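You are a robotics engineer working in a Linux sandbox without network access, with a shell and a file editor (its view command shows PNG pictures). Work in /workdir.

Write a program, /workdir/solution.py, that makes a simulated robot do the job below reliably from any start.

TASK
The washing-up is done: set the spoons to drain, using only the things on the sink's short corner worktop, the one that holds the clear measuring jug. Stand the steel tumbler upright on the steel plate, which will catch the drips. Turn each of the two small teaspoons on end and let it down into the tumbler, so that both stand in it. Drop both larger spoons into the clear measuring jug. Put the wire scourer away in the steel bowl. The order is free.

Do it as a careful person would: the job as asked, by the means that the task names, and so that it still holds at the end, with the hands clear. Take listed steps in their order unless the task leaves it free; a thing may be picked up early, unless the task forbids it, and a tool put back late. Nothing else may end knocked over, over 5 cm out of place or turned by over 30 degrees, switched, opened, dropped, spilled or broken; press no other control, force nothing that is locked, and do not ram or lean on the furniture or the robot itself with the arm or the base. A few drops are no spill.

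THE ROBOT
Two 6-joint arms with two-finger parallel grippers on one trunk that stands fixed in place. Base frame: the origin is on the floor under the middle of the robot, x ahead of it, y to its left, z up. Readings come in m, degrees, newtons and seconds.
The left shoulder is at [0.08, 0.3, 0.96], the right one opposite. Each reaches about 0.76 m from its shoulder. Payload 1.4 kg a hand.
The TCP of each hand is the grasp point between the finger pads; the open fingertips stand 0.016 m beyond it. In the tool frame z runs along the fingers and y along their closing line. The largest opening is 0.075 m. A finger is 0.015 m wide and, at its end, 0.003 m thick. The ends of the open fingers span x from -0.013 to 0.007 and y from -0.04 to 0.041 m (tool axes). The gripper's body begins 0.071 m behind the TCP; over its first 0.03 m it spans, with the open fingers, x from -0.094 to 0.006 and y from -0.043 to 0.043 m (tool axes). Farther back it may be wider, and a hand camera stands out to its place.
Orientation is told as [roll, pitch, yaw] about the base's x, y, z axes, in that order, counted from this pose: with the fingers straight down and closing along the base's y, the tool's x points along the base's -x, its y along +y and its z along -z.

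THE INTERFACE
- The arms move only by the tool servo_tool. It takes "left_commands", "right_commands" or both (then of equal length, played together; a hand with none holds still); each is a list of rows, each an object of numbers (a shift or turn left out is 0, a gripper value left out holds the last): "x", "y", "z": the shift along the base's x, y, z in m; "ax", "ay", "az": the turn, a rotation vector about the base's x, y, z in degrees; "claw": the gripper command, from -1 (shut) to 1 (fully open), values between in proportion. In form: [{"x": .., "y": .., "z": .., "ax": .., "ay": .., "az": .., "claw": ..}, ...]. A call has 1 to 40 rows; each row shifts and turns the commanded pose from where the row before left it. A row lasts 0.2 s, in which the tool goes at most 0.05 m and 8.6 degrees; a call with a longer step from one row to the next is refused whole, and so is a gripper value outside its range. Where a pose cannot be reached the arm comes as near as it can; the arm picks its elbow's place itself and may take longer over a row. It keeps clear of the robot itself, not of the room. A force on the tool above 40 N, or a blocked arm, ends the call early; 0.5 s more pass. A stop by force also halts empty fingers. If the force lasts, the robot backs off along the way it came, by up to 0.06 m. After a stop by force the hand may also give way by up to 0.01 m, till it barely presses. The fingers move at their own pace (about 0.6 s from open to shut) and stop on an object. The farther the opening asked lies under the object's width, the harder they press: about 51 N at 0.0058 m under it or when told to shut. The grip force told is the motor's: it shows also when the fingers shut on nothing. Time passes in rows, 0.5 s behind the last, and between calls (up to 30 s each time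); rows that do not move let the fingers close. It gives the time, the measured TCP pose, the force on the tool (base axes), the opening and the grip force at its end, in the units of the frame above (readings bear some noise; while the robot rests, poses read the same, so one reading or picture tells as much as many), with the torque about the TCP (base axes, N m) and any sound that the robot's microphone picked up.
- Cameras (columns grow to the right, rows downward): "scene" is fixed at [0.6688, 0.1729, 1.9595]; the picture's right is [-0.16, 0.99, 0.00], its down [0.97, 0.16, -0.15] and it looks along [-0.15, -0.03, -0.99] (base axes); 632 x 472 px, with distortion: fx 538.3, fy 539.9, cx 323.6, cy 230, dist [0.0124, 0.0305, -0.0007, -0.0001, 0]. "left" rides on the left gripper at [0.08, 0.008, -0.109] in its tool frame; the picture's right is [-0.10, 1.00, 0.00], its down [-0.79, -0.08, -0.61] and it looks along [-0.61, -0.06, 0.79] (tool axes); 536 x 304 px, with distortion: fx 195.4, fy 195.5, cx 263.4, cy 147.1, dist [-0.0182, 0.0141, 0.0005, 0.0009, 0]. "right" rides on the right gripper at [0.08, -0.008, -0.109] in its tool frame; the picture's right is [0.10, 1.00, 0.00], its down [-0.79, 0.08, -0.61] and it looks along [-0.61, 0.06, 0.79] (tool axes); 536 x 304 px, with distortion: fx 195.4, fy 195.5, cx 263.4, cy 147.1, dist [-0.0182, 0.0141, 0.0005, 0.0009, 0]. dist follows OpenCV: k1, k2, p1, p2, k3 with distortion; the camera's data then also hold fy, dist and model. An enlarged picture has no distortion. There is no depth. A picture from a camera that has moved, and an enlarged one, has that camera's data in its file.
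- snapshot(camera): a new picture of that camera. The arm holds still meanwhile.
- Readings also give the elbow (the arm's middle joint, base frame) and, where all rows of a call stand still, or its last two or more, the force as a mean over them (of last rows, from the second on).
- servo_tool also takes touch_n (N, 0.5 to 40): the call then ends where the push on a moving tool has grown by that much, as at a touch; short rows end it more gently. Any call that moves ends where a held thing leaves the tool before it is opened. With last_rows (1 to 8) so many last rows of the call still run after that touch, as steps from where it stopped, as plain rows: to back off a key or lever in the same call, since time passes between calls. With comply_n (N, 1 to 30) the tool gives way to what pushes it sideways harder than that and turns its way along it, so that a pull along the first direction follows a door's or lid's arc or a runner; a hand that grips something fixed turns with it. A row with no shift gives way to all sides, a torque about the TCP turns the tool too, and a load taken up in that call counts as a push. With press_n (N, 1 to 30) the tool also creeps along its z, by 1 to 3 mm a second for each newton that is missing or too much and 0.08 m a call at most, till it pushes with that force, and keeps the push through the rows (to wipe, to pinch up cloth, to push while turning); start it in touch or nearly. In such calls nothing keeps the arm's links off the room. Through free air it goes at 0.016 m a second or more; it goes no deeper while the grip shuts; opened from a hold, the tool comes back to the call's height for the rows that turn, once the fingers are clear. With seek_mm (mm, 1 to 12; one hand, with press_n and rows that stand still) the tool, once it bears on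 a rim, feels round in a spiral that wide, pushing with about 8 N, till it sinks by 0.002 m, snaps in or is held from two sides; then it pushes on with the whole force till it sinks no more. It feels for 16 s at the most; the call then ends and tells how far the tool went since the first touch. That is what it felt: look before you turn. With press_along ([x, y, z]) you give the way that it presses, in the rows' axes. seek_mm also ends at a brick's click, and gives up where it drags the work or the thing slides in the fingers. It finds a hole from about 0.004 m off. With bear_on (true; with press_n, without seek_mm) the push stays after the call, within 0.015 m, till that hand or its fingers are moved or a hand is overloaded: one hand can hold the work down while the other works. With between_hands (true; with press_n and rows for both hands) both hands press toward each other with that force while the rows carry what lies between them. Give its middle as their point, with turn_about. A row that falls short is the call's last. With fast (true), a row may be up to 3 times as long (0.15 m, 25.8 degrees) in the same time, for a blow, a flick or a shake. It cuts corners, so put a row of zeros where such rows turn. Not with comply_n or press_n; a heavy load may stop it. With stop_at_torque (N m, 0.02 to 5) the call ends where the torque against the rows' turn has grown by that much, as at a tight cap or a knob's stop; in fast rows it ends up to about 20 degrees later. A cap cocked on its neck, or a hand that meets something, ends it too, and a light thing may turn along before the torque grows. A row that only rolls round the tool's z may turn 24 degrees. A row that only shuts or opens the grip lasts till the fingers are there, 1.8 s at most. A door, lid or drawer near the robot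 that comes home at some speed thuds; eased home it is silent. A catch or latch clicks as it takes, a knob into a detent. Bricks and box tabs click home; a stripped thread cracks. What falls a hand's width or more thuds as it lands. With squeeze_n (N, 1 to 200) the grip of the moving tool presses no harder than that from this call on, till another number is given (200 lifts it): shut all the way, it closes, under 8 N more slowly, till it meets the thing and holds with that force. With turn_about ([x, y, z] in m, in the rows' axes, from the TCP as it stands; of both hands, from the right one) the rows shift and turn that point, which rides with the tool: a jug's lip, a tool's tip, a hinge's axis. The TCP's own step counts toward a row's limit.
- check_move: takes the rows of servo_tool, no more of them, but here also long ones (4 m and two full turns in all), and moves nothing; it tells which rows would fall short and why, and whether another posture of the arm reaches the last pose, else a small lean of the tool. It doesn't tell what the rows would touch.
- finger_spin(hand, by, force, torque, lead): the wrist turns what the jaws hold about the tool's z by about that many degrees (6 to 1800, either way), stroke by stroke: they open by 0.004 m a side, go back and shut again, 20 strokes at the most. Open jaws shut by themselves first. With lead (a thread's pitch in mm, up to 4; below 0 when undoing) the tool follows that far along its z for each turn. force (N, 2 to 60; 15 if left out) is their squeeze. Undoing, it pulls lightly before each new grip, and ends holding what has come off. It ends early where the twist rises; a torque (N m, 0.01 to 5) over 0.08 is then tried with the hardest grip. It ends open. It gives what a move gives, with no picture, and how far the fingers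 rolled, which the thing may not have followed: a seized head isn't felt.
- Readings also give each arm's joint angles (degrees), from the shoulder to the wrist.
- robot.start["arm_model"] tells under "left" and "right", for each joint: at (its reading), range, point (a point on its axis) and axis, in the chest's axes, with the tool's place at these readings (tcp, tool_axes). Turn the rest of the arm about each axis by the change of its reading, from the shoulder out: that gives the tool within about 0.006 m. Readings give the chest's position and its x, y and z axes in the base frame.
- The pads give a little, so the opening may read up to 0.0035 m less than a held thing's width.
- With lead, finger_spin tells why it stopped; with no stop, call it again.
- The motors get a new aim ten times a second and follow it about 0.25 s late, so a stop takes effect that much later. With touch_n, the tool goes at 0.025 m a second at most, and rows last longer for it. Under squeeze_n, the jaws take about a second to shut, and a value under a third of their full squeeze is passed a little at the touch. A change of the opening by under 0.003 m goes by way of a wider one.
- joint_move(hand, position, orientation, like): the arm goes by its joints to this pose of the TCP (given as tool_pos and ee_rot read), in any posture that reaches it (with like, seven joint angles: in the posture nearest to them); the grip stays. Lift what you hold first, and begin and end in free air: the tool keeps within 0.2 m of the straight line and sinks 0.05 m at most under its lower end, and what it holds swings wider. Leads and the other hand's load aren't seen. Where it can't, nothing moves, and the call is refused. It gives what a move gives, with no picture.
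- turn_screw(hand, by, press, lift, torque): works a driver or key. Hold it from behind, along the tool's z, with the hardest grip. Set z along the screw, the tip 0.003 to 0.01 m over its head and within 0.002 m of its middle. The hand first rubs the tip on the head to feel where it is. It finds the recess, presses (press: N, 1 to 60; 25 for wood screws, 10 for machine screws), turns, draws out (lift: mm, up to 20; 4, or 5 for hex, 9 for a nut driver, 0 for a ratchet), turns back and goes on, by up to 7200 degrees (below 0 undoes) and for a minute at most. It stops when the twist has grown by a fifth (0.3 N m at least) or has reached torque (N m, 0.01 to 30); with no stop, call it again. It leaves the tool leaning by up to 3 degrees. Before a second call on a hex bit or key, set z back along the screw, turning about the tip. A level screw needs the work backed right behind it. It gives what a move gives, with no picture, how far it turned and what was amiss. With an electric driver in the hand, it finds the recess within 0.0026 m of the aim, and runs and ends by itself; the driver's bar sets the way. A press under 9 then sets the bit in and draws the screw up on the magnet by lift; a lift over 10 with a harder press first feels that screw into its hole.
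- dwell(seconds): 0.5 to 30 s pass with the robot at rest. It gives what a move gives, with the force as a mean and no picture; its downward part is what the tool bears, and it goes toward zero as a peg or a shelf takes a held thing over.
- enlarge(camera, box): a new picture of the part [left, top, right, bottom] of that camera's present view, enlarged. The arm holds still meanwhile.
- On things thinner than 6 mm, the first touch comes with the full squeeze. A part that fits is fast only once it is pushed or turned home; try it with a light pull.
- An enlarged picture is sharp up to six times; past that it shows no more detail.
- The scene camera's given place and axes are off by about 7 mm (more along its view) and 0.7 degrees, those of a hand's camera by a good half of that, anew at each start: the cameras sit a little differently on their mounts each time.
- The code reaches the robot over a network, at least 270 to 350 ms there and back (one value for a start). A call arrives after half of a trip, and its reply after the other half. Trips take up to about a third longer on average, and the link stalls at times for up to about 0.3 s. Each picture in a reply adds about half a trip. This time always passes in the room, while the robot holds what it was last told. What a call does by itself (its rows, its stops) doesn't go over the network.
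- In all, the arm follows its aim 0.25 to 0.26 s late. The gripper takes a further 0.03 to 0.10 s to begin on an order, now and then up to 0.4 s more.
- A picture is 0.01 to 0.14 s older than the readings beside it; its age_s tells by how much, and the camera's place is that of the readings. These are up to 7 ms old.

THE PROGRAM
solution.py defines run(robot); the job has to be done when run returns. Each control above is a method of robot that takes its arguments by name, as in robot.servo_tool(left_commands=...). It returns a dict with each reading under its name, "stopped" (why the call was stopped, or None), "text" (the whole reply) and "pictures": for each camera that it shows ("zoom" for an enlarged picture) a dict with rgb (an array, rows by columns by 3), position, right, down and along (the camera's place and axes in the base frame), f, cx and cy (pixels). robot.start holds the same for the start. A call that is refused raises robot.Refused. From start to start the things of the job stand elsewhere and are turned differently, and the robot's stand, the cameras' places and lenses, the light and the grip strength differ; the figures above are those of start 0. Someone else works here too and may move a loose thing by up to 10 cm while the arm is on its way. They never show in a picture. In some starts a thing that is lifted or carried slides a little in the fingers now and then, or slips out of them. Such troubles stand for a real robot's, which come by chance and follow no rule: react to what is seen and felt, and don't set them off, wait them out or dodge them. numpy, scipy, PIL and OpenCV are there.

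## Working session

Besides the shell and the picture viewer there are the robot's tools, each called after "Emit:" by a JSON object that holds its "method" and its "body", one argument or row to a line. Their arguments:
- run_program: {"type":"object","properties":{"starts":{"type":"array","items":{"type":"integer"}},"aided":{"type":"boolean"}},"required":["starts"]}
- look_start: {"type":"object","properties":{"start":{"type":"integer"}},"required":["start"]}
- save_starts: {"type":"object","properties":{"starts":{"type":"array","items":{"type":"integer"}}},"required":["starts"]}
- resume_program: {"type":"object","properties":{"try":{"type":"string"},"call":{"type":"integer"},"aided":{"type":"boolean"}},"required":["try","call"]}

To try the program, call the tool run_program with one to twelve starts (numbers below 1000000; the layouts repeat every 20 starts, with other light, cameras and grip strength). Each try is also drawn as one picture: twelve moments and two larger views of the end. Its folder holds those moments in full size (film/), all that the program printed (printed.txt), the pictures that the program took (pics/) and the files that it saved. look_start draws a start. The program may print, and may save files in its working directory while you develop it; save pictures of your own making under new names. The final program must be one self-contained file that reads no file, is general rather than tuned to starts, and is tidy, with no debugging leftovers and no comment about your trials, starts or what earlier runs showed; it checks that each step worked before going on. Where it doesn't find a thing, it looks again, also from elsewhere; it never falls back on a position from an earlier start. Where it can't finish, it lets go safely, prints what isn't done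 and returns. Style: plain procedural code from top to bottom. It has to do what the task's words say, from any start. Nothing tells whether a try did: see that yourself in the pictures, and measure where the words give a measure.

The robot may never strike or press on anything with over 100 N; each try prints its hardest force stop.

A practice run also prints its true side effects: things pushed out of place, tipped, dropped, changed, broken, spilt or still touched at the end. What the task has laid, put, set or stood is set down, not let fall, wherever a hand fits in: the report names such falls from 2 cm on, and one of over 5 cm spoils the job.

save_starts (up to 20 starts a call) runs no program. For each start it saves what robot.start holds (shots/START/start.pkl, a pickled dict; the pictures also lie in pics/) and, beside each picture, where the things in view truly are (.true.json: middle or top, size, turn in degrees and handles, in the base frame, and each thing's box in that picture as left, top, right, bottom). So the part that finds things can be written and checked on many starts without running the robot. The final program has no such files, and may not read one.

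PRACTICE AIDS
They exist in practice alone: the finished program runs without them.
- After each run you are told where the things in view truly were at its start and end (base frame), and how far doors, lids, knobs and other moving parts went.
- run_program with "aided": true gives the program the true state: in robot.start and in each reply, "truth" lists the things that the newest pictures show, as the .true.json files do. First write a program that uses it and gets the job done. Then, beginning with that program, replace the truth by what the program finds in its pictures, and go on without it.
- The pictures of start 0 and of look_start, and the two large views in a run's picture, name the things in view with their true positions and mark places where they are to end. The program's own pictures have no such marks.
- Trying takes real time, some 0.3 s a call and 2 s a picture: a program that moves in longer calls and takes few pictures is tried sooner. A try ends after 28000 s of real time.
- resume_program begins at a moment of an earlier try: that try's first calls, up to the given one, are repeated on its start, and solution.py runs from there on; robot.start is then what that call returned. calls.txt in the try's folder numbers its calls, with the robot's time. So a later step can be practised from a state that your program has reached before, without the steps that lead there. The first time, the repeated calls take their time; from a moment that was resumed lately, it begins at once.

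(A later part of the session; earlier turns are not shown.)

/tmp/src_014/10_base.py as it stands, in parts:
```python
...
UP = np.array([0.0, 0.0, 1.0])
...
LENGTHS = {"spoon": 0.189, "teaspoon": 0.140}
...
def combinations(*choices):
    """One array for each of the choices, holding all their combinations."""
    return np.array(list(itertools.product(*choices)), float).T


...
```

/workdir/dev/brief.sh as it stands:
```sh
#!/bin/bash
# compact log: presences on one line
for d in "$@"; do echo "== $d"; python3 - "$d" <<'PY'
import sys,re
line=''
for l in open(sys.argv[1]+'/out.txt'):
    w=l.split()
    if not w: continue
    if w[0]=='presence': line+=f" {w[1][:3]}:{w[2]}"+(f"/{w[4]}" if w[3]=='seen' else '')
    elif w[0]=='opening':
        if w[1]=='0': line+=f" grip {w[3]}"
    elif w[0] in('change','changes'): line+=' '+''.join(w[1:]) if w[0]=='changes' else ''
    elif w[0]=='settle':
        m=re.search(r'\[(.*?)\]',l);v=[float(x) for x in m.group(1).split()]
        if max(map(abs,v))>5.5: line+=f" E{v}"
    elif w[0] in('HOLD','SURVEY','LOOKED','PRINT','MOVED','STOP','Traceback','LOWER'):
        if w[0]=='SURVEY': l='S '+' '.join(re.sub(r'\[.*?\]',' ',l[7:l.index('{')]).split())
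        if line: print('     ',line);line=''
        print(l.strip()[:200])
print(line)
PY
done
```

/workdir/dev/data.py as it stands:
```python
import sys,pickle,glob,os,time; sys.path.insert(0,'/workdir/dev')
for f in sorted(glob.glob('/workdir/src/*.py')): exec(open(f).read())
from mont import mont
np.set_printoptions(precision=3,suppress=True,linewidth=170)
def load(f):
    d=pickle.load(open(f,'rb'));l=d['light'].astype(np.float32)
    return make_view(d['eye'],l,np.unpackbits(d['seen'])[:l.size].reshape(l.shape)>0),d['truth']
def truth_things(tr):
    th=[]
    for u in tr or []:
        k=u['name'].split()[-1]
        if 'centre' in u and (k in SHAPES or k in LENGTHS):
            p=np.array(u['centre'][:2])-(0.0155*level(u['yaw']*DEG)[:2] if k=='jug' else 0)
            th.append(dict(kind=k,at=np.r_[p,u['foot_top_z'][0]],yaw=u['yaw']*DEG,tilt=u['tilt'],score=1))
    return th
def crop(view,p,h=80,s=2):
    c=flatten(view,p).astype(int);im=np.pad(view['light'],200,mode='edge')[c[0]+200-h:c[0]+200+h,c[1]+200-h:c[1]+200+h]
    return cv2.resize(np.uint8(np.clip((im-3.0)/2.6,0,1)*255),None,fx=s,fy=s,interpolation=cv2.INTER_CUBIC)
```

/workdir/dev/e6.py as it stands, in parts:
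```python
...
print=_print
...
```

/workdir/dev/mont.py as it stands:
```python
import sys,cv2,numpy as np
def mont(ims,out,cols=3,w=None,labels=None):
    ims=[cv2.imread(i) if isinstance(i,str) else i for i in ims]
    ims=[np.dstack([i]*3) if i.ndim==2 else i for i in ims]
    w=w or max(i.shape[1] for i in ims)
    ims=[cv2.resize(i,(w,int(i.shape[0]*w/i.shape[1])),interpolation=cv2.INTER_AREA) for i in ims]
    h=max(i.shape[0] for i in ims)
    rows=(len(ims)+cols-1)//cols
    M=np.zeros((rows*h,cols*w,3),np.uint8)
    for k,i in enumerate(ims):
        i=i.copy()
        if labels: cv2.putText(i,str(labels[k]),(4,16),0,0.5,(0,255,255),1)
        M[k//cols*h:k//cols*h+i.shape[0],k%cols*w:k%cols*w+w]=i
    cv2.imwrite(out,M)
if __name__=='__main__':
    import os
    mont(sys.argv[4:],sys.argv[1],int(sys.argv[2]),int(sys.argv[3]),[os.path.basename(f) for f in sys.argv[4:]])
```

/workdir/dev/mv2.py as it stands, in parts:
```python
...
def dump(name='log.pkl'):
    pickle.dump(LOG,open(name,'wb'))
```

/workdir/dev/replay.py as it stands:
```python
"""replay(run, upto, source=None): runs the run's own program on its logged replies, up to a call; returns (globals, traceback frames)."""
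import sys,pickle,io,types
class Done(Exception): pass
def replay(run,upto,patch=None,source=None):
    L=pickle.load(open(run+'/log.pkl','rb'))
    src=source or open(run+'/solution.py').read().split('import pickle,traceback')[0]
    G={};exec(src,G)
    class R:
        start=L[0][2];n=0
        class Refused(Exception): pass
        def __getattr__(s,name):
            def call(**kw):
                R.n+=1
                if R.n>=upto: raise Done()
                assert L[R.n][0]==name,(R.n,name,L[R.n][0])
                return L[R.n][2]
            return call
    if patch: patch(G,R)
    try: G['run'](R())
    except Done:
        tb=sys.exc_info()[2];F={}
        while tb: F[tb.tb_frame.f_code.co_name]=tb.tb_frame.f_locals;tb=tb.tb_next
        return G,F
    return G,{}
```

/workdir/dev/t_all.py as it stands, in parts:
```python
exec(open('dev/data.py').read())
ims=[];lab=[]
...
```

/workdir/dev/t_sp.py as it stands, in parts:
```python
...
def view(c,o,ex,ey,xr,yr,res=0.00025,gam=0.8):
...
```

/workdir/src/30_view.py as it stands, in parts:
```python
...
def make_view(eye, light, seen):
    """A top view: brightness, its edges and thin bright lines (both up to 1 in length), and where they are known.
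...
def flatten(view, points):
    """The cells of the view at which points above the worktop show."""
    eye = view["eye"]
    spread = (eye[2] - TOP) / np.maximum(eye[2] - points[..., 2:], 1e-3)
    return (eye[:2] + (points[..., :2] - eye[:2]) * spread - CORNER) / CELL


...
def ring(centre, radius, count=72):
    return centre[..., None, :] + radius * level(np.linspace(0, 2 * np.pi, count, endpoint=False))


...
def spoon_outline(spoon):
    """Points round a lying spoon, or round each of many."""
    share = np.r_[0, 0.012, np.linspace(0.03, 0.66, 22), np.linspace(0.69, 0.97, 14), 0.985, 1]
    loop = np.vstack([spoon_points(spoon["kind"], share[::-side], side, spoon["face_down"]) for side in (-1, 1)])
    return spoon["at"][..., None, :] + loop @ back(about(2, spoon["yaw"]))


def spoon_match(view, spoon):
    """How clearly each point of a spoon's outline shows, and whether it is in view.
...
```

```bash
cd /workdir; bash dev/brief.sh runs/015_start11[89] runs/015_start114 | grep -v "^ *\[('jug" | grep -v '^S ' | cut -c1-190; grep -h "SURVEY\|HOLD" runs/015_start116/out.txt | cut -c1-200
```

```text
== runs/015_start118
LOOKED left 6 [ 0.88  0.29 -0.92 -5.59 -0.28 -0.54  0.46] 9 9 n33 t74.8
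LOOKED right 4 [-0.04  1.06  0.69  1.91  1.52  2.31  0.08] 9 9 n51 t123.1
HOLD scourer right cost 1.0/2.7 beta 40 end -1 lever 0.026 width 0.0380  n51 t123.1
       sco:0.05
PRINT take: the scourer no longer shows where it was n54 t141.3
HOLD scourer right cost 2.0/3.9 beta 60 end -1 lever 0.027 width 0.0380  n64 t151.0
       sco:0.25 sco:0.23 sco:0.20 sco:0.19 grip 0.0371 E[7.3, -0.4, 5.6] bow:0.92
LOWER -5/-12 -1/-13 2/-11 1/8 err [ 0. -0.  1.] gap 12  n87 t200.8
HOLD tumbler left cost 0.1/0.1 beta 25 end -1 lever 0.073 width 0.0660  n100 t213.8
       tum:0.97 tum:0.97 tum:0.97 tum:0.96 grip 0.0651 pla:0.93
LOWER 12/-7 -3/1 4/7 err [ 1. -0.  4.] gap 6  n127 t266.8
HOLD spoon left cost 0.9/2.7 beta -20 end -1 lever 0.165 width 0.0389  n140 t281.0
       spo:0.47/48 spo:0.46/46 spo:0.27/48 spo:0.47/47 grip 0.0372
STOP 154 stopped in row 8 (left hand): the held thing left the tool; the commanded pose is now the measured one | clock: 318.4
PRINT take: the left arm stopped: stopped in row 8 (left hand): the held thing left the tool; the commanded pose is now the measured one n154 t318.4
HOLD spoon left cost 1.2/3.4 beta -20 end -1 lever 0.165 width 0.0389  n165 t329.0
       spo:0.52/47 spo:0.47/46 spo:0.41/46 spo:0.40/47 grip 0.0364 E[6.4, -0.1, -0.1] jug:0.80
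LOWER 33/22 err [ -3.   2. 151.] gap 168  n188 t389.1
PRINT put: the load does not go down n190 t389.1
LOWER -0/4 1/6 1/4 err [ 0. -1.  1.] gap 4  n196 t407.3
HOLD teaspoon left cost 0.7/3.1 beta -10 end 1 lever 0.092 width 0.0068  n207 t418.0
       tea:0.82/65 tea:0.78/65 tea:0.76/67 tea:0.73/67 grip 0.0062 tum:0.70
LOWER 2/9 -2/7 0/8 -2/7 -0/9 -1/8 -0/8 err [-0.  0. -0.] gap 20  n230 t477.4
HOLD spoon left cost 1.3/3.8 beta -20 end -1 lever 0.165 width 0.0389  n243 t491.8
       spo:0.47/48 spo:0.52/47 spo:0.42/48 spo:0.33/46 grip 0.0375 jug:0.80
LOWER 18/20 err [  7.  -4. 142.] gap 157  n265 t549.5
PRINT put: the load does not go down n267 t549.5
LOWER 3/5 -10/2 4/7 err [ 4. -3.  4.] gap 6  n273 t568.8
HOLD spoon left cost 1.4/3.9 beta -20 end -1 lever 0.164 width 0.0389  n284 t579.5
       spo:0.46/46 spo:0.45/48 spo:0.42/47 spo:0.43/46 grip 0.0374 jug:0.80
LOWER -3/4 4/13 -9/4 -3/7 -1/0 -3/3 -10/4 -1/-3 0/-1 -6/-0 1/-1 err [1. 1. 1.] gap 17  n312 t644.9
HOLD teaspoon left cost 0.1/8.2 beta -10 end -1 lever 0.072 width 0.0052  n325 t659.9
       tea:0.64/68 tea:0.62/66 tea:0.63/67 tea:0.50/61 grip 0.0048 tum:0.77
LOWER 4/9 -4/7 -1/7 -4/6 -0/8 -1/7 -1/7 -1/7 err [ 0. -0. -1.] gap 36  n349 t725.9
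HOLD spoon left cost 1.1/10.0 beta -10 end -1 lever 0.081 width 0.0081 RELAY n362 t740.3
       spo:0.66/62 spo:0.64/62 spo:0.66/58 spo:0.57/54 grip 0.0071
LOWER -0/5 -2/5 -1/6 err [-0. -0. -1.] gap 3  n379 t786.5
HOLD spoon left cost 0.9/12.2 beta -20 end -1 lever 0.165 width 0.0389  n390 t796.6
       spo:0.44/46 spo:0.43/46 spo:0.34/46 spo:0.50/46 grip 0.0357 jug:0.80
LOWER 19/11 -4/6 2/-0 -2/7 -4/5 -4/4 -1/5 0/11 9/23 err [ 0. -0. 23.] gap 78  n417 t862.6
PRINT The job is done. n430 t877.1

== runs/015_start119
LOOKED left 6 [ 0.26  0.83 -0.84 -0.64  0.55 -1.41  0.41] 9 9 n37 t75.0
HOLD tumbler left cost 2.2/2.3 beta 25 end -1 lever 0.073 width 0.0660  n37 t75.0
       tum:0.96 tum:0.94 tum:0.60 tum:0.27 grip 0.0662 pla:0.92
LOWER -0/2 -0/2 3/6 err [2. 0. 3.] gap 4  n61 t130.8
HOLD spoon left cost 0.8/3.6 beta -10 end 1 lever 0.124 width 0.0092  n77 t145.4
       spo:0.79/56 spo:0.78/53 spo:0.76/56 spo:0.76/57 grip 0.0091 jug:0.79
LOWER -3/-15 -1/-16 2/-14 1/4 -2/3 -2/1 -1/3 -0/3 0/4 err [0. 0. 0.] gap 38  n102 t207.9
HOLD teaspoon left cost 1.7/3.5 beta -10 end 1 lever 0.101 width 0.0077  n118 t222.4
       tea:0.83/60 tea:0.80/61 tea:0.77/63 tea:0.64/61 grip 0.007 tum:0.86
LOWER 1/-8 -1/-10 -1/5 1/7 -1/6 1/8 0/8 err [-1. -0.  0.] gap 20  n143 t294.4
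HOLD teaspoon left cost 0.6/1.3 beta -10 end -1 lever 0.119 width 0.0288  n159 t310.0
       tea:0.64/58 tea:0.56/56 tea:0.57/56 tea:0.53/56 grip 0.0276 tum:0.89
LOWER -9/-17 -1/-14 -2/-12 -4/-16 2/-14 1/6 -1/7 -1/7 3/9 -0/9 err [-0.  1. -0.] gap 14  n187 t386.3
HOLD spoon left cost 5.7/8.7 beta -30 end -1 lever 0.161 width 0.0389  n203 t401.9
       spo:0.43/49 spo:0.48/50 spo:0.27/50 spo:0.29/48 grip 0.0367 jug:0.78
LOWER 1/5 -1/3 -5/2 -0/4 -5/3 -4/3 -5/3 -8/2 -4/3 -6/1 -4/1 -5/-0 err [ 0.  0. -5.] gap 21  n231 t474.4
HOLD scourer left cost 0.0/13.2 beta 50 end -1 lever 0.027 width 0.0380  n247 t489.3
       sco:0.37 sco:0.32 sco:0.28 sco:0.20 grip 0.0364 E[12.8, 2.3, 4.2] bow:0.91
LOWER -6/-15 -4/-13 -2/-15 err [ 0.  3. -2.] gap 24  n269 t541.3
PRINT The job is done. n285 t555.1

== runs/015_start114
LOOKED left 6 [ 0.09 -0.02 -0.23 -2.27  0.58 -1.53  0.21] 9 9 n31 t72.0
HOLD scourer left cost 0.0/3.3 beta 70 end -1 lever 0.027 width 0.0380  n31 t72.0
       sco:0.45 sco:0.44 sco:0.45 sco:0.49 grip 0.037 bow:0.89
LOWER 3/10 0/11 -2/9 -1/8 -2/6 err [ 0.  0. -2.] gap 9  n56 t124.1
HOLD tumbler left cost 2.3/3.9 beta 25 end -1 lever 0.073 width 0.0660  n69 t137.4
       tum:0.82 tum:0.64 tum:0.17
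PRINT take: the tumbler no longer shows where it was n80 t164.0
HOLD spoon left cost 0.7/1.9 beta -10 end 1 lever 0.137 width 0.0104  n90 t176.6
       spo:0.73/53 spo:0.58/50 spo:0.59/51 spo:0.61/52 grip 0.0099 jug:0.82
LOWER -2/-10 -6/-16 -0/-16 -1/4 0/4 -4/5 -4/4 -2/4 -1/4 -2/4 err [ 0. -0. -2.] gap 24  n115 t235.5
HOLD spoon left cost 0.9/2.1 beta -20 end -1 lever 0.165 width 0.0389  n128 t250.0
       spo:0.48/48 spo:0.47/48 spo:-0.04/50
PRINT take: the spoon no longer shows where it was n135 t280.8
HOLD spoon left cost 2.8/3.9 beta -10 end -1 lever 0.160 width 0.0389  n145 t290.0
       spo:0.54/50 spo:0.41/48 spo:0.30/50 spo:-0.36/49 grip 0.0383 jug:0.83
LOWER 3/-16 -0/-16 -1/-17 2/-15 -2/3 0/3 -2/4 -2/4 -2/4 -2/3 -1/4 -1/4 -3/3 err [ 1.  0. -3.] gap 13  n177 t363.6
HOLD tumbler left cost 4.6/6.5 beta 25 end -1 lever 0.063 width 0.0660  n190 t376.8
       tum:0.86 tum:0.65 tum:0.46 tum:0.50 grip 0.0643 pla:0.91
LOWER 1/-1 -7/-0 3/3 err [2. 0. 3.] gap 5  n216 t432.1
HOLD teaspoon left cost 1.1/1.7 beta 0 end 1 lever 0.098 width 0.0077  n229 t446.6
       tea:0.81/65 tea:0.75/64 tea:-0.22/67
PRINT take: the teaspoon no longer shows where it was n236 t472.6
HOLD teaspoon left cost 1.3/3.4 beta 0 end 1 lever 0.089 width 0.0068  n246 t482.5
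       tea:0.81/74 tea:0.80/71 tea:0.05/74 tea:-0.11/71 grip 0.0066 tum:0.83
LOWER -3/2 -3/1 -3/1 1/2 0/3 -1/3 -2/3 err [ 0.  1. -2.] gap 18  n270 t538.5
HOLD teaspoon left cost 0.5/0.8 beta 0 end -1 lever 0.115 width 0.0288  n283 t555.0
       tea:0.71/61 tea:0.71/60 tea:0.68/61 tea:-0.20/61
PRINT take: the teaspoon no longer shows where it was n292 t584.6
HOLD teaspoon left cost 1.6/1.9 beta -10 end -1 lever 0.119 width 0.0288  n302 t594.1
       tea:0.67/60 tea:0.63/58 tea:-0.19/58 tea:-0.19/60 grip 0.0272 tum:0.80
LOWER -3/-10 -6/-15 0/-15 -1/9 -2/8 -4/6 -2/7 -1/8 -2/7 -0/9 err [-0.  0. -0.] gap 14  n328 t656.0
       tum:0.60
PRINT The job is done. n341 t672.0

SURVEY pla[673, 371]0.91 bow[698, -92]0.82 jug[723, 108]0.73 tum[472, 443]0.87 sco[524, -44]0.44 tea[450, 223]0.82 spo[468, 151]0.77 tea[390, 348]0.76 spo[435, 54]0.73 {'spoon': 0, 'teaspoon': 0} {} n
SURVEY pla[673, 371]0.91 bow[698, -92]0.82 tum[472, 443]0.86 jug[682, 64]0.75 sco[524, -44]0.44 tea[450, 223]0.82 spo[468, 151]0.77 tea[390, 348]0.76 spo[435, 54]0.73 {'spoon': 0, 'teaspoon': 0} {} n3
HOLD tumbler left cost 1.1/1.1 beta 30 end -1 lever 0.073 width 0.0660  n37 t73.3
SURVEY pla[673, 371]0.91 bow[698, -92]0.82 tum[675, 374]0.73 jug[682, 64]0.75 sco[524, -44]0.44 tea[450, 223]0.82 spo[468, 151]0.77 tea[390, 348]0.76 spo[434, 54]0.73 {'spoon': 0, 'teaspoon': 0} {} n7
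HOLD spoon left cost 0.9/1.2 beta -20 end -1 lever 0.164 width 0.0389  n78 t139.1
SURVEY pla[673, 371]0.91 bow[698, -92]0.82 tum[675, 374]0.73 jug[683, 64]0.75 sco[524, -44]0.44 tea[450, 223]0.82 tea[390, 348]0.76 spo[434, 54]0.73 {'spoon': 1, 'teaspoon': 0} {'spoon': 332} n121 t21
HOLD spoon left cost 1.9/2.9 beta -20 end -1 lever 0.163 width 0.0389  n121 t212.4
SURVEY pla[673, 371]0.91 bow[698, -92]0.82 tum[675, 374]0.73 jug[683, 64]0.75 sco[524, -44]0.44 tea[450, 223]0.82 tea[390, 348]0.76 {'spoon': 2, 'teaspoon': 0} {'spoon': 336} n167 t300.0
HOLD teaspoon left cost 0.6/1.0 beta -10 end -1 lever 0.119 width 0.0288  n167 t300.0
SURVEY pla[673, 371]0.91 bow[698, -92]0.82 tum[675, 374]0.62 jug[683, 64]0.75 sco[524, -44]0.44 tea[390, 348]0.76 {'spoon': 2, 'teaspoon': 1} {'spoon': 336, 'teaspoon': 12} n206 t367.4
HOLD teaspoon left cost 0.5/0.8 beta 0 end -1 lever 0.115 width 0.0288  n206 t367.4
SURVEY pla[673, 371]0.91 bow[698, -92]0.82 tum[675, 373]0.56 jug[683, 64]0.75 sco[524, -44]0.44 {'spoon': 2, 'teaspoon': 2} {'spoon': 336, 'teaspoon': 4} n250 t446.5
SURVEY pla[673, 371]0.91 bow[698, -92]0.82 tum[675, 373]0.56 jug[683, 64]0.75 sco[524, -44]0.44 {'spoon': 2, 'teaspoon': 2} {'spoon': 336, 'teaspoon': 4} n271 t497.0
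HOLD scourer right cost 1.0/5.4 beta 60 end -1 lever 0.027 width 0.0380  n271 t497.0
SURVEY pla[673, 371]0.91 bow[698, -92]0.82 tum[675, 373]0.56 jug[683, 64]0.75 sco[710, -87]0.59 {'spoon': 2, 'teaspoon': 2} {'spoon': 336, 'teaspoon': 4} n310 t562.2
```

View /workdir/runs/015_start118/film.png

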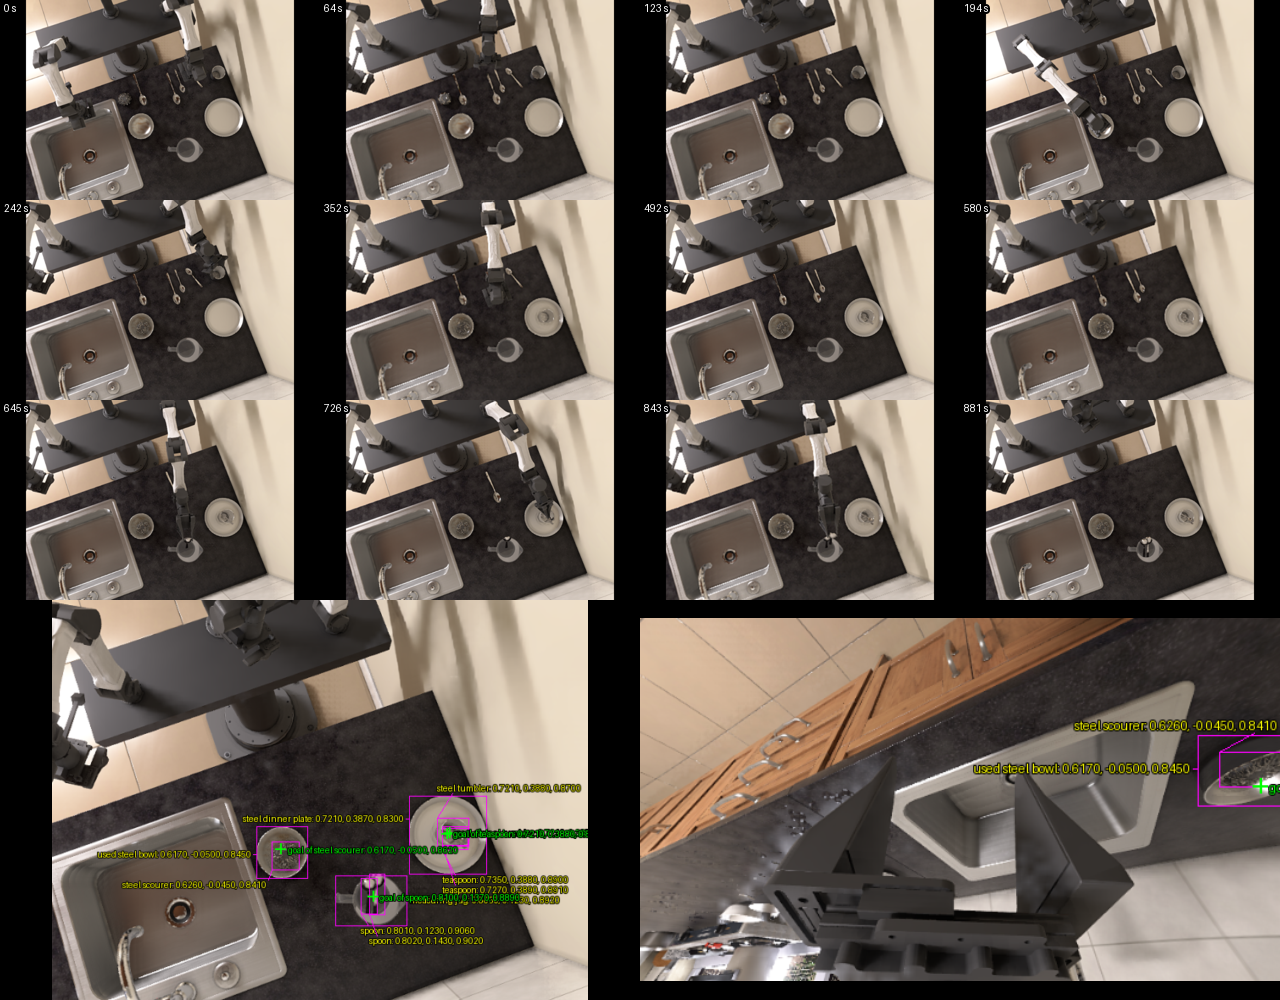

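```bash
cd /workdir; for r in "178 189" "255 266" "297 312" "403 418"; do python3 dev/lag.py runs/015_start118 $r; echo; done; grep -n "settle" runs/015_start118/out.txt | grep -E "n18[0-9]|n2[56][0-9]|n40[0-9]"
```

```text
178 3 q [-14  55  57  55   4 -11] daim [ 0.00  0.00  0.00  0.00  0.00  0.00] lag [-0.02  1.28  0.10 -1.70  0.29 -0.31] z 832.6 cmd 821.8 
179 9 q [-14  50  59  58   4 -11] daim [ 0.05 -6.91  1.27  5.78 -0.02  0.05] lag [-0.06 -0.78 -0.55  1.05  0.29 -0.25] z 863.1 cmd 871.8 
180 39 q [-12  71  27 -34  -1  -1] daim [  2.24  21.80 -29.58 -94.61  -5.47  11.20] lag [ 0.11  0.04  1.26 -1.49 -0.17  0.28] z 1133.3 cmd 1128.1 
181 1 q [-12  70  30 -37  -1  -1] daim [ 0.11  0.04  1.26 -1.49 -0.25  0.28] lag [ 0.15  1.20 -0.40  0.25 -0.34  0.54] z 1135.9 cmd 1122.9 
182 2 q [-12  72  28 -35  -1  -1] daim [ 0.03  1.16 -1.67  1.79 -0.09  0.26] lag [ 0.09  0.20 -0.12 -0.46 -0.21  0.69] z 1114.5 cmd 1114.9 
183 4 q [-12  71  30 -36  -1   0] daim [-0.06 -1.75  0.30 -0.76  0.54  0.15] lag [ 0.02 -0.03 -1.68  0.03  0.15  0.40] z 1123.3 cmd 1137.9 
184 3 q [-12  73  26 -33  -1   0] daim [-0.07  1.10 -1.58  0.76 -0.05 -0.84] lag [ 0.04 -1.23  1.43 -1.90  0.16 -0.27] z 1122.5 cmd 1134.1 
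187 3 q [-12  68  33 -40  -1   0] daim [-0.00 -0.74  4.96 -4.30  0.00 -0.01] lag [-0.00  2.40 -1.40  0.81  0.01 -0.33] z 1141.2 cmd 1119.0 
188 4 q [-12  70  33 -40  -1   0] daim [ 0.00 -2.40  1.40 -0.81 -0.01  0.33] lag [-0.04 -1.13  0.20 -0.66  0.03  0.05] z 1125.7 cmd 1141.2 

256 6 q [-34  66  34  70  11 -32] daim [ 0.10  2.78  1.76 -2.67  0.07  0.13] lag [ 0.13  1.28  1.18 -1.90  0.28  0.18] z 836.6 cmd 820.4 
257 3 q [-34  68  30  72  11 -32] daim [ 0.09  0.73 -2.46 -0.55 -0.06 -0.63] lag [ 0.23  0.23  2.37 -4.16  0.32 -0.36] z 837.3 cmd 825.1 
258 2 q [-34  66  34  69  11 -32] daim [ 0.10 -1.83  2.77 -0.60  0.04 -0.21] lag [ 0.30  0.31  1.24 -1.56  0.39 -0.58] z 836.8 cmd 828.7 
259 3 q [-34  67  33  69  11 -32] daim [ 0.00  0.00  0.00  0.00  0.00  0.00] lag [ 0.21 -0.43  2.46 -1.88  0.11 -0.39] z 835.9 cmd 828.7 
260 8 q [-34  62  38  72  11 -32] daim [ 0.06 -5.77  2.94  4.86 -0.02  0.06] lag [ 0.14 -1.58  0.76  0.01  0.05 -0.35] z 854.8 cmd 864.7 
261 37 q [-12  70  29 -33   0  -1] daim [  21.85    8.80   -7.67 -107.82  -11.78   32.26] lag [ 0.19 -0.41  2.17 -2.72 -0.16  0.44] z 1134.3 cmd 1132.3 
264 3 q [-12  66  37 -40   0  -1] daim [ 0.01 -1.56  6.16 -4.61 -0.01  0.04] lag [ 0.09  1.54  0.12 -0.23 -0.07  0.50] z 1138.5 cmd 1118.7 
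265 4 q [-12  68  36 -39   0  -1] daim [-0.09 -1.54 -0.12  0.23  0.07 -0.50] lag [ 0.09 -1.31  0.25 -1.04 -0.11  0.17] z 1119.6 cmd 1138.5 

297 8 q [-32  60  42  68   6 -32] daim [ 0.09 -5.83  2.06  4.88 -0.03  0.09] lag [ 0.05 -1.98  1.56 -0.50 -0.18  0.27] z 859.7 cmd 869.5 
298 37 q [-12  69  32 -36   0  -1] daim [  20.27   11.07   -9.91 -105.17   -6.82   31.89] lag [ 0.18 -0.16  2.00 -2.30 -0.35  0.35] z 1133.7 cmd 1128.1 
299 1 q [-12  68  35 -39  -1   0] daim [ 0.18 -0.16  2.00 -2.30 -0.35  0.35] lag [ 0.08  0.33  0.82 -1.57 -0.26  0.40] z 1127.4 cmd 1122.6 
302 3 q [-12  69  38 -42  -1   0] daim [-0.02  0.29  3.06 -3.11  0.02  0.01] lag [ 0.05  0.21  0.82 -1.31 -0.23  0.41] z 1110.0 cmd 1105.7 
303 3 q [-12  68  40 -44  -1   0] daim [-0.05  0.45  2.31 -2.50  0.04  0.02] lag [ 0.01  0.88  0.92 -1.52 -0.10  0.43] z 1103.4 cmd 1090.7 
304 4 q [-12  70  42 -47   0   0] daim [-0.06  1.06  1.86 -2.69  0.45  0.03] lag [ 0.01  0.06  1.25 -1.83  0.10  0.47] z 1076.4 cmd 1072.5 
305 2 q [-12  70  44 -50   0   0] daim [-0.02  0.64  1.63 -2.56 -0.09  0.05] lag [ 0.09  0.83  0.32 -1.55 -0.08  0.48] z 1068.0 cmd 1061.1 
306 3 q [-12  72  43 -51  -1   0] daim [ 0.06  1.45 -0.76 -1.78 -0.33  0.02] lag [-0.01  0.10  0.64 -1.53 -0.16  0.53] z 1056.6 cmd 1056.2 
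307 4 q [-12  74  44 -53  -1   0] daim [-0.12  1.07  1.58 -1.86  0.11  0.06] lag [-0.05 -0.38  1.61 -1.44 -0.02  0.56] z 1039.7 cmd 1037.0 
308 4 q [-12  75  46 -55   0   0] daim [-0.05  1.52  1.15 -1.61  0.37  0.03] lag [-0.08  0.38  0.61 -1.34  0.05  0.48] z 1019.0 cmd 1014.6 
309 2 q [-12  76  44 -56   0   0] daim [-0.04  1.69 -2.17 -1.43 -0.43 -0.07] lag [ 0.02  0.23 -0.08 -1.30 -0.44  0.45] z 1013.8 cmd 1016.8 
310 3 q [-12  78  43 -57   0   0] daim [ 0.08  1.86 -0.51 -1.31 -0.17 -0.03] lag [ 0.06 -0.01  0.66 -1.67 -0.67  0.40] z 1001.2 cmd 1002.6 
311 4 q [-12  81  43 -59  -1   0] daim [ 0.03  2.03  0.19 -1.52 -0.21 -0.04] lag [ 0.01 -0.11  0.89 -1.49 -0.39  0.30] z 981.2 cmd 981.3 
312 2 q [-12  83  41 -60   0   0] daim [-0.07  2.22 -2.33 -0.77  0.88 -0.09] lag [-0.07  0.16  0.44 -1.70  0.10  0.22] z 974.1 cmd 975.3 

403 40 q [-12  64  28 -29   0   0] daim [-15.38  27.88 -51.50 -79.16  -0.16  -3.31] lag [-0.05  0.30  0.79 -0.63 -0.19 -0.06] z 1188.7 cmd 1180.8 
404 2 q [-12  68  27 -30   0   0] daim [-0.00  2.35  0.00 -2.35  0.00  0.00] lag [-0.09 -0.60  2.46 -2.19 -0.25 -0.09] z 1164.8 cmd 1160.7 
405 1 q [-12  66  32 -34   0   0] daim [-0.09 -0.60  2.46 -2.19 -0.25 -0.09] lag [-0.08  0.39 -0.04 -0.42 -0.50 -0.18] z 1159.4 cmd 1156.5 
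408 5 q [-12  63  38 -38  -1   0] daim [-0.00 -2.67  6.70 -4.93 -0.02 -0.01] lag [-0.09  1.04  0.08 -0.69 -0.33 -0.13] z 1164.6 cmd 1153.6 
409 6 q [-12  64  42 -42   0   0] daim [-0.02  0.80  4.96 -4.30  0.68  0.04] lag [-0.11  0.17  1.25 -1.53  0.12  0.07] z 1125.5 cmd 1119.0 
410 4 q [-12  63  47 -46   0   0] daim [-0.02 -1.86  5.00 -4.38 -0.10  0.37] lag [-0.12 -0.17  1.10 -1.78  0.05  0.27] z 1117.9 cmd 1118.0 
411 5 q [-12  64  50 -50   0   0] daim [-0.01  1.20  3.00 -3.46 -0.10  0.02] lag [-0.07  0.33  0.94 -1.28 -0.11  0.30] z 1098.6 cmd 1091.8 
412 3 q [-12  64  53 -52   0   0] daim [ 0.05  0.38  2.45 -2.47 -0.32  0.02] lag [-0.01  0.34  0.88 -1.57 -0.40  0.10] z 1081.8 cmd 1076.6 
413 3 q [-12  65  55 -55  -1   0] daim [ 0.06  0.62  2.12 -3.07 -0.17 -0.46] lag [ 0.03  0.41  0.74 -1.83 -0.35 -0.30] z 1067.5 cmd 1063.8 
414 3 q [-12  66  56 -58  -1   0] daim [ 0.03  0.82  1.67 -2.86  0.02 -0.16] lag [ 0.03  0.08  1.27 -1.60 -0.30 -0.01] z 1056.4 cmd 1051.4 
415 4 q [-12  66  58 -61  -1   0] daim [-0.00  1.00  2.01 -2.23  0.03  0.55] lag [ 0.06  0.32  1.08 -0.47 -0.26  0.31] z 1042.6 cmd 1031.6 
416 3 q [-12  67  59 -63  -1   0] daim [ 0.03  1.16  0.99 -1.19  0.02  0.05] lag [ 0.05  0.93  1.27  0.30 -0.18  0.29] z 1037.1 cmd 1014.0 
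417 4 q [-12  67  59 -63  -1   0] daim [-0.05 -0.93 -1.27 -0.30  0.18 -0.29] lag [-0.01 -0.17  0.28 -0.11 -0.01  0.10] z 1036.8 cmd 1037.1 

87:   settle [ 6.4 -0.1 -0.1] dz -5.5 w 0.0357 F [3.9, -0.6, 0.8] n184 t384.6
120:   settle [ 1.2 -0.2 -1. ] dz 0.5 w 0.0585 F [2.3, -1.8, 2.1] n251 t522.7
122:   settle [-1.7  0.6 -1.9] dz 2.3 w 0.0585 F [-1.4, 0.9, -0.8] n254 t527.0
124:   settle [-1.6 -1.4 -2.4] dz 2.8 w 0.0584 F [-0.8, 0.3, 0.7] n258 t532.4
126:   settle [-1.  -2.3  2.2] dz 2.0 w 0.0374 F [-7.3, 1.1, -0.2] n261 t544.9
199:   settle [-1.7  0.3 -0.9] dz 1.4 w 0.0589 F [-4.8, 0.0, 0.4] n400 t829.4
201:   settle [ 0.4  0.6 -1.8] dz -1.3 w 0.0351 F [-16.7, 3.3, -2.7] n405 t844.8
```

```bash
cd /workdir; cat > solution.py <<'EOF'
def run(robot):
    def show(tag, r):
        print(tag, r["clock"], r["left_tool_pos"], r["left_joint angles"][1:5], r["left_ft_force"])
    show("start", robot.start)
    for i in range(6):
        show("still", robot.servo_tool(left_commands=[{}]))
    show("down", robot.servo_tool(left_commands=[{"z": -0.005}] * 2))
    for i in range(5):
        show("still", robot.servo_tool(left_commands=[{}]))
    show("up", robot.servo_tool(left_commands=[{"z": 0.005}] * 2))
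    for i in range(5):
        show("still", robot.dwell(seconds=0.5))
EOF
sed -n 178,184p runs/015_start118/calls.txt | cut -c1-120
```

```text
178 367.8 s servo_tool
179 370.4 s servo_tool
180 379.2 s servo_tool
181 380.3 s servo_tool
182 381.5 s servo_tool
183 383.2 s servo_tool
184 384.6 s servo_tool
```

Emit:
{"method": "resume_program", "body": {
  "try": "015_start118",
  "call": 180
}}

```text
start 118: the program ran to its end; ended at 396 s after 18 calls; force stops 0; side effects: none; picture: runs/016_start118/film.png
truly, at the start (base frame, m): steel tumbler middle [0.491, 0.43, 0.866], turned -171.0 degrees; steel dinner plate middle [0.721, 0.387, 0.83], turned -145.0 degrees; teaspoon middle [0.462, 0.314, 0.827], turned -159.0 degrees; tumbler top [0.491, 0.43, 0.824], turned -171.0 degrees; teaspoon middle [0.45, 0.23, 0.827], turned 0.0 degrees; spoon middle [0.478, 0.18, 0.829], turned 0.0 degrees; measuring jug middle [0.805, 0.123, 0.892], turned -111.0 degrees; spoon middle [0.42, 0.004, 0.829], turned 1.0 degrees; steel scourer middle [0.445, -0.088, 0.837], turned 56.0 degrees; used steel bowl middle [0.617, -0.05, 0.845], turned -116.0 degrees; sink unit cupboard door middle [0.374, 0.218, 0.47], turned to 0.0 degrees (shut 0.0, open 94.0)
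truly, at the end (base frame, m): steel tumbler middle [0.72, 0.387, 0.87], turned 171.0 degrees; steel dinner plate middle [0.721, 0.387, 0.83], turned -145.0 degrees; teaspoon middle [0.462, 0.314, 0.827], turned -159.0 degrees; tumbler top [0.72, 0.387, 0.828], turned 171.0 degrees; teaspoon middle [0.45, 0.23, 0.827], turned 0.0 degrees; spoon middle [0.455, 0.105, 0.829], turned -5.0 degrees; measuring jug middle [0.805, 0.123, 0.892], turned -111.0 degrees; spoon middle [0.42, 0.004, 0.829], turned 1.0 degrees; steel scourer middle [0.625, -0.045, 0.841], turned 51.0 degrees; used steel bowl middle [0.617, -0.05, 0.845], turned -116.0 degrees
truly, parts that move: sink unit cupboard door turns from 0 (shut) to 94 (open) degrees: 0 at the start, 0 to 0 on the way, 0 at the end; tap spout turns from 0 (shut) to 60 (open) degrees: 0 at the start, 0 to 0 on the way, 0 at the end
start 375.5 [0.8051, 0.1407, 1.1209] [75.6, 0.0, 20.6, -31.5] [6.7, -1.6, -0.9]
still 376.5 [0.8057, 0.1406, 1.1172] [75.6, 0.0, 21.1, -31.5] [6.9, -1.4, -1.3]
still 377.5 [0.8058, 0.1406, 1.1169] [75.6, 0.0, 21.2, -31.5] [7.0, -2.1, -0.6]
still 378.6 [0.8058, 0.1406, 1.1169] [75.6, 0.0, 21.2, -31.5] [7.7, -1.7, -0.1]
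still 379.6 [0.8058, 0.1407, 1.1169] [75.6, 0.0, 21.2, -31.5] [6.4, -1.7, -0.9]
still 380.6 [0.8058, 0.1407, 1.1169] [75.6, 0.0, 21.2, -31.5] [6.2, -1.8, -1.0]
still 381.7 [0.8057, 0.1407, 1.1169] [75.6, 0.0, 21.3, -31.5] [7.2, -1.9, -0.5]
down 382.9 [0.7969, 0.1427, 1.1408] [71.1, 0.0, 28.1, -37.6] [-6.0, 1.6, 0.6]
still 383.9 [0.8, 0.1419, 1.1269] [71.5, 0.0, 28.9, -37.2] [-13.6, 1.8, 0.0]
still 385.0 [0.7994, 0.1423, 1.1306] [71.5, 0.0, 28.5, -37.2] [-12.9, 2.7, 0.0]
still 386.0 [0.7994, 0.1423, 1.1306] [71.5, 0.0, 28.5, -37.2] [-12.4, 2.2, -0.2]
still 387.1 [0.7994, 0.1423, 1.1307] [71.6, 0.0, 28.4, -37.2] [-12.4, 1.8, -0.7]
still 388.1 [0.7994, 0.1423, 1.1307] [71.6, 0.0, 28.4, -37.2] [-11.4, 2.5, -0.3]
up 389.4 [0.8074, 0.1411, 1.1075] [75.4, 0.0, 22.6, -31.7] [-3.7, 0.4, -2.1]
still 390.7 [0.8047, 0.1412, 1.1215] [75.0, 0.0, 22.0, -32.4] [7.3, -1.9, -1.2]
still 392.0 [0.8047, 0.1412, 1.1214] [75.0, 0.0, 22.0, -32.4] [5.8, -0.9, -0.1]
still 393.4 [0.8047, 0.1412, 1.1213] [74.9, 0.0, 22.1, -32.4] [6.5, -0.7, -0.9]
still 394.7 [0.8047, 0.1412, 1.1213] [74.9, 0.0, 22.1, -32.4] [5.5, -1.5, -1.2]
still 396.0 [0.8047, 0.1412, 1.1213] [74.9, 0.0, 22.1, -32.4] [6.2, -0.6, 0.0]
```

```bash
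cd /workdir; export OMP_NUM_THREADS=1 OPENBLAS_NUM_THREADS=1; cat > dev/t_pres.py <<'EOF'
import sys,pickle; sys.path.insert(0,'dev')
import numpy as np, cv2
from replay import replay
run=sys.argv[1];out=[]
def patch(G,R):
    old=G['presence']
    def pres(view,thing):
        r=old(view,thing)
        if view['eye'][2]<1.5: out.append((R.n,r,dict(eye=view['eye'],light=view['light'].astype(np.float16),seen=np.packbits(view['seen'])),{k:v for k,v in thing.items()}))
        return r
    G['presence']=pres;G['print']=lambda *a:None
replay(run,10**6,patch)
pickle.dump(out,open('/tmp/pres_'+run.split('/')[-1]+'.pkl','wb'))
EOF
(python3 dev/t_pres.py runs/015_start114 & python3 dev/t_pres.py runs/015_start118; wait); ls -la /tmp/pres_*
```

```text
-rw-r--r-- 1 agent agent 53735945 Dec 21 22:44 /tmp/pres_015_start114.pkl
-rw-r--r-- 1 agent agent 66274237 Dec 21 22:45 /tmp/pres_015_start118.pkl
```

```bash
cd /workdir; export OMP_NUM_THREADS=1 OPENBLAS_NUM_THREADS=1; cat > /tmp/r5.py <<'EOF'
exec(open('dev/data.py').read())
ims=[];lab=[]
for run,ns in (('114',(76,78,80,133,135,234,236,290,292)),('118',(54,67,73))):
  for n,r,d,t in pickle.load(open(f'/tmp/pres_015_start{run}.pkl','rb')):
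    l=d['light'].astype(np.float32);v=make_view(d['eye'],l,np.unpackbits(d['seen'])[:l.size].reshape(l.shape)>0)
    s=''
    if t['kind'] in LENGTHS:
        off=combinations(np.arange(-6,7),np.arange(-6,7),[0]).T*1e-3
        m,se=spoon_match(v,dict(t,at=t['at']+off));p=(m.sum(-1)+2)/(se.sum(-1)+4);s=f"best {p.max():.2f} at {off[p.argmax()][:2]*1e3}"
    print(run,n,t['kind'],round(float(r),2),s)
    if any(abs(n-k)<=0 for k in ns):
        im=np.uint8(np.clip((v['light']-3.0)/2.6,0,1)*255*(0.4+0.6*v['seen']));im=cv2.resize(np.dstack([im]*3),None,fx=2,fy=2)
        P=spoon_outline(t) if t['kind'] in LENGTHS else ring(t['at']+(0.025 if t['kind']=='scourer' else 0.092)*UP,0.022 if t['kind']=='scourer' else 0.0345)
        C=flatten(v,P)*2+.5
        for c in C: cv2.circle(im,(int(c[1]),int(c[0])),1,(0,0,255),-1)
        c=C.mean(0).astype(int);im=np.pad(im,((300,300),(300,300),(0,0)))[c[0]+140:c[0]+460,c[1]+140:c[1]+460].copy()
        cv2.putText(im,f"{run} {n} {r:.2f}",(5,15),0,.5,(0,255,0));ims.append(im)
while len(ims)%4: ims.append(ims[0]*0)
cv2.imwrite('/tmp/v.png',np.vstack([np.hstack(ims[i:i+4]) for i in range(0,len(ims),4)]))
EOF
python3 /tmp/r5.py
```

```text
114 34 scourer 0.45 
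114 36 scourer 0.44 
114 39 scourer 0.45 
114 41 scourer 0.49 
114 93 spoon 0.73 best 0.80 at [-2.  1.]
114 95 spoon 0.58 best 0.82 at [-3.  1.]
114 97 spoon 0.59 best 0.82 at [-5.  1.]
114 99 spoon 0.61 best 0.81 at [-5.  1.]
114 131 spoon 0.48 best 0.65 at [6. 0.]
114 133 spoon 0.47 best 0.62 at [6. 1.]
114 135 spoon -0.04 best 0.09 at [-4.  3.]
114 148 spoon 0.54 best 0.68 at [6. 0.]
114 150 spoon 0.41 best 0.67 at [ 6. -1.]
114 152 spoon 0.3 best 0.64 at [ 6. -2.]
114 154 spoon -0.36 best 0.23 at [4. 6.]
114 232 teaspoon 0.81 best 0.82 at [-1.  0.]
114 234 teaspoon 0.75 best 0.81 at [-2.  0.]
114 236 teaspoon -0.22 best 0.21 at [ 4. -4.]
114 249 teaspoon 0.81 best 0.82 at [-1.  0.]
114 251 teaspoon 0.8 best 0.83 at [-1.  0.]
114 253 teaspoon 0.05 best 0.21 at [ 6. -5.]
114 255 teaspoon -0.11 best 0.19 at [ 6. -5.]
114 286 teaspoon 0.71 best 0.73 at [3. 0.]
114 288 teaspoon 0.71 best 0.73 at [2. 0.]
114 290 teaspoon 0.68 best 0.75 at [3. 0.]
114 292 teaspoon -0.2 best 0.24 at [ 5. -3.]
114 305 teaspoon 0.67 best 0.70 at [3. 0.]
114 307 teaspoon 0.63 best 0.70 at [5. 1.]
114 309 teaspoon -0.19 best 0.15 at [ 6. -5.]
114 311 teaspoon -0.19 best 0.19 at [ 6. -4.]
118 54 scourer 0.05 
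118 67 scourer 0.25 
118 69 scourer 0.23 
118 71 scourer 0.2 
118 73 scourer 0.19 
118 143 spoon 0.47 best 0.62 at [6. 0.]
118 145 spoon 0.46 best 0.56 at [6. 1.]
118 149 spoon 0.27 best 0.54 at [-4. -1.]
118 151 spoon 0.47 best 0.55 at [-3.  0.]
118 168 spoon 0.52 best 0.55 at [-2.  0.]
118 170 spoon 0.47 best 0.54 at [-4.  0.]
118 172 spoon 0.41 best 0.49 at [-4.  0.]
118 174 spoon 0.4 best 0.51 at [-4. -1.]
118 210 teaspoon 0.82 best 0.82 at [-1.  0.]
118 212 teaspoon 0.78 best 0.82 at [0. 1.]
118 214 teaspoon 0.76 best 0.82 at [0. 1.]
118 216 teaspoon 0.73 best 0.80 at [0. 1.]
118 246 spoon 0.47 best 0.61 at [6. 0.]
118 250 spoon 0.52 best 0.53 at [-1.  0.]
118 252 spoon 0.42 best 0.56 at [-1. -1.]
118 255 spoon 0.33 best 0.55 at [ 1. -1.]
118 287 spoon 0.46 best 0.63 at [6. 0.]
118 289 spoon 0.45 best 0.57 at [6. 0.]
118 292 spoon 0.42 best 0.53 at [-4.  0.]
118 294 spoon 0.43 best 0.56 at [-3.  0.]
118 328 teaspoon 0.64 best 0.66 at [-2.  0.]
118 330 teaspoon 0.62 best 0.64 at [-1.  0.]
118 332 teaspoon 0.63 best 0.65 at [-1.  0.]
118 334 teaspoon 0.5 best 0.62 at [0. 1.]
118 365 spoon 0.66 best 0.70 at [6. 1.]
118 367 spoon 0.64 best 0.69 at [6. 1.]
118 369 spoon 0.66 best 0.68 at [0. 0.]
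118 371 spoon 0.57 best 0.62 at [-4.  0.]
118 393 spoon 0.44 best 0.56 at [-3.  1.]
118 395 spoon 0.43 best 0.52 at [-3.  1.]
118 397 spoon 0.34 best 0.54 at [-3.  2.]
118 399 spoon 0.5 best 0.51 at [-1.  0.]
```

View /tmp/v.png

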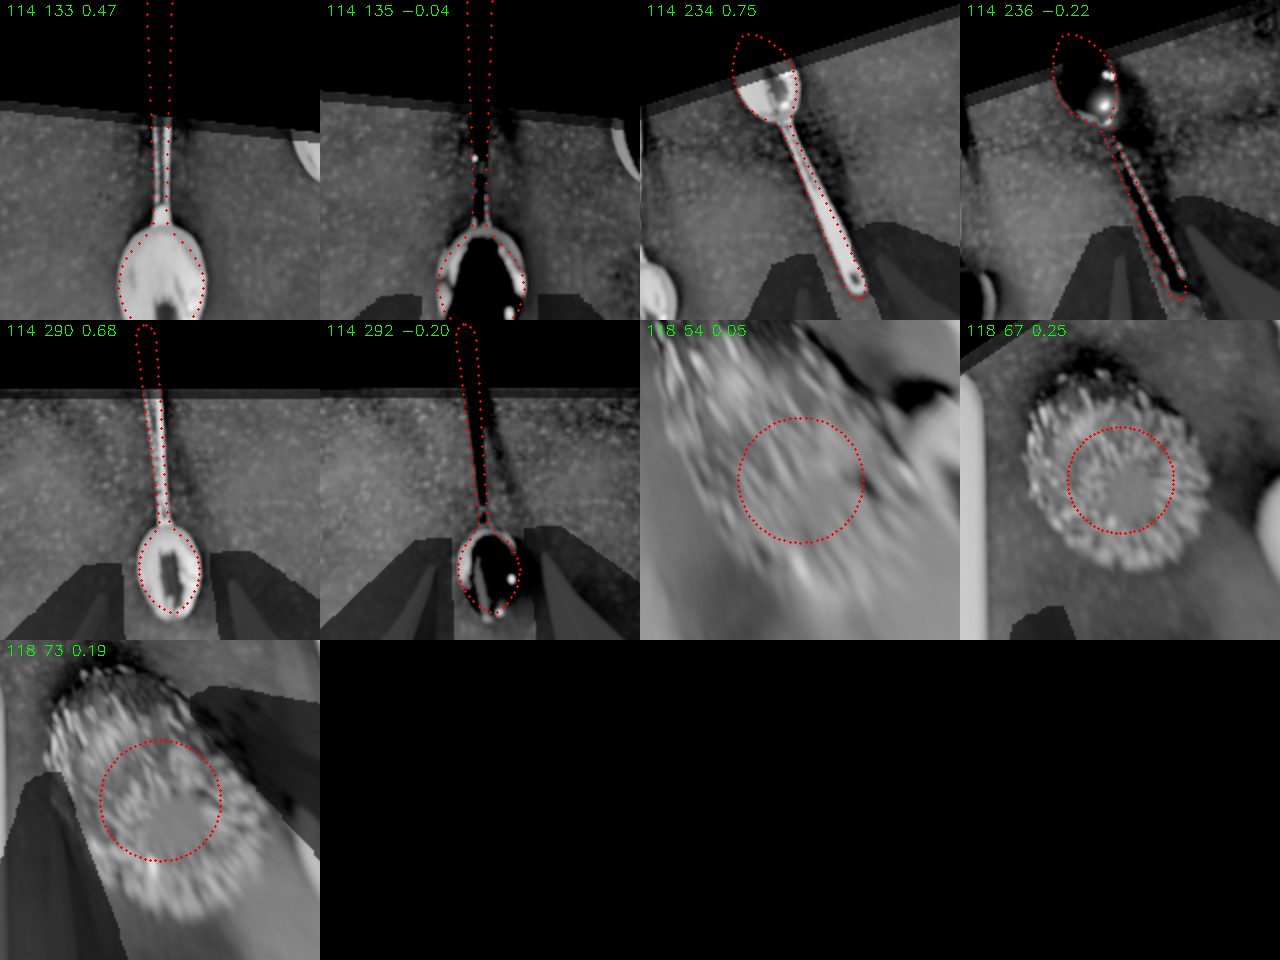

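```bash
cd /workdir; export OMP_NUM_THREADS=1 OPENBLAS_NUM_THREADS=1; (for r in 014_start102 014_start106 014_start107 014_start108 014_start104; do python3 dev/t_pres.py runs/$r; done & for r in 015_start110 015_start111 015_start113 015_start119 014_start105; do python3 dev/t_pres.py runs/$r; done; wait); ls /tmp/pres_*
```

```text
Still running in the background as job /tmp/bash_jobs.1000/e10700aee8ff (pid 6385).
```

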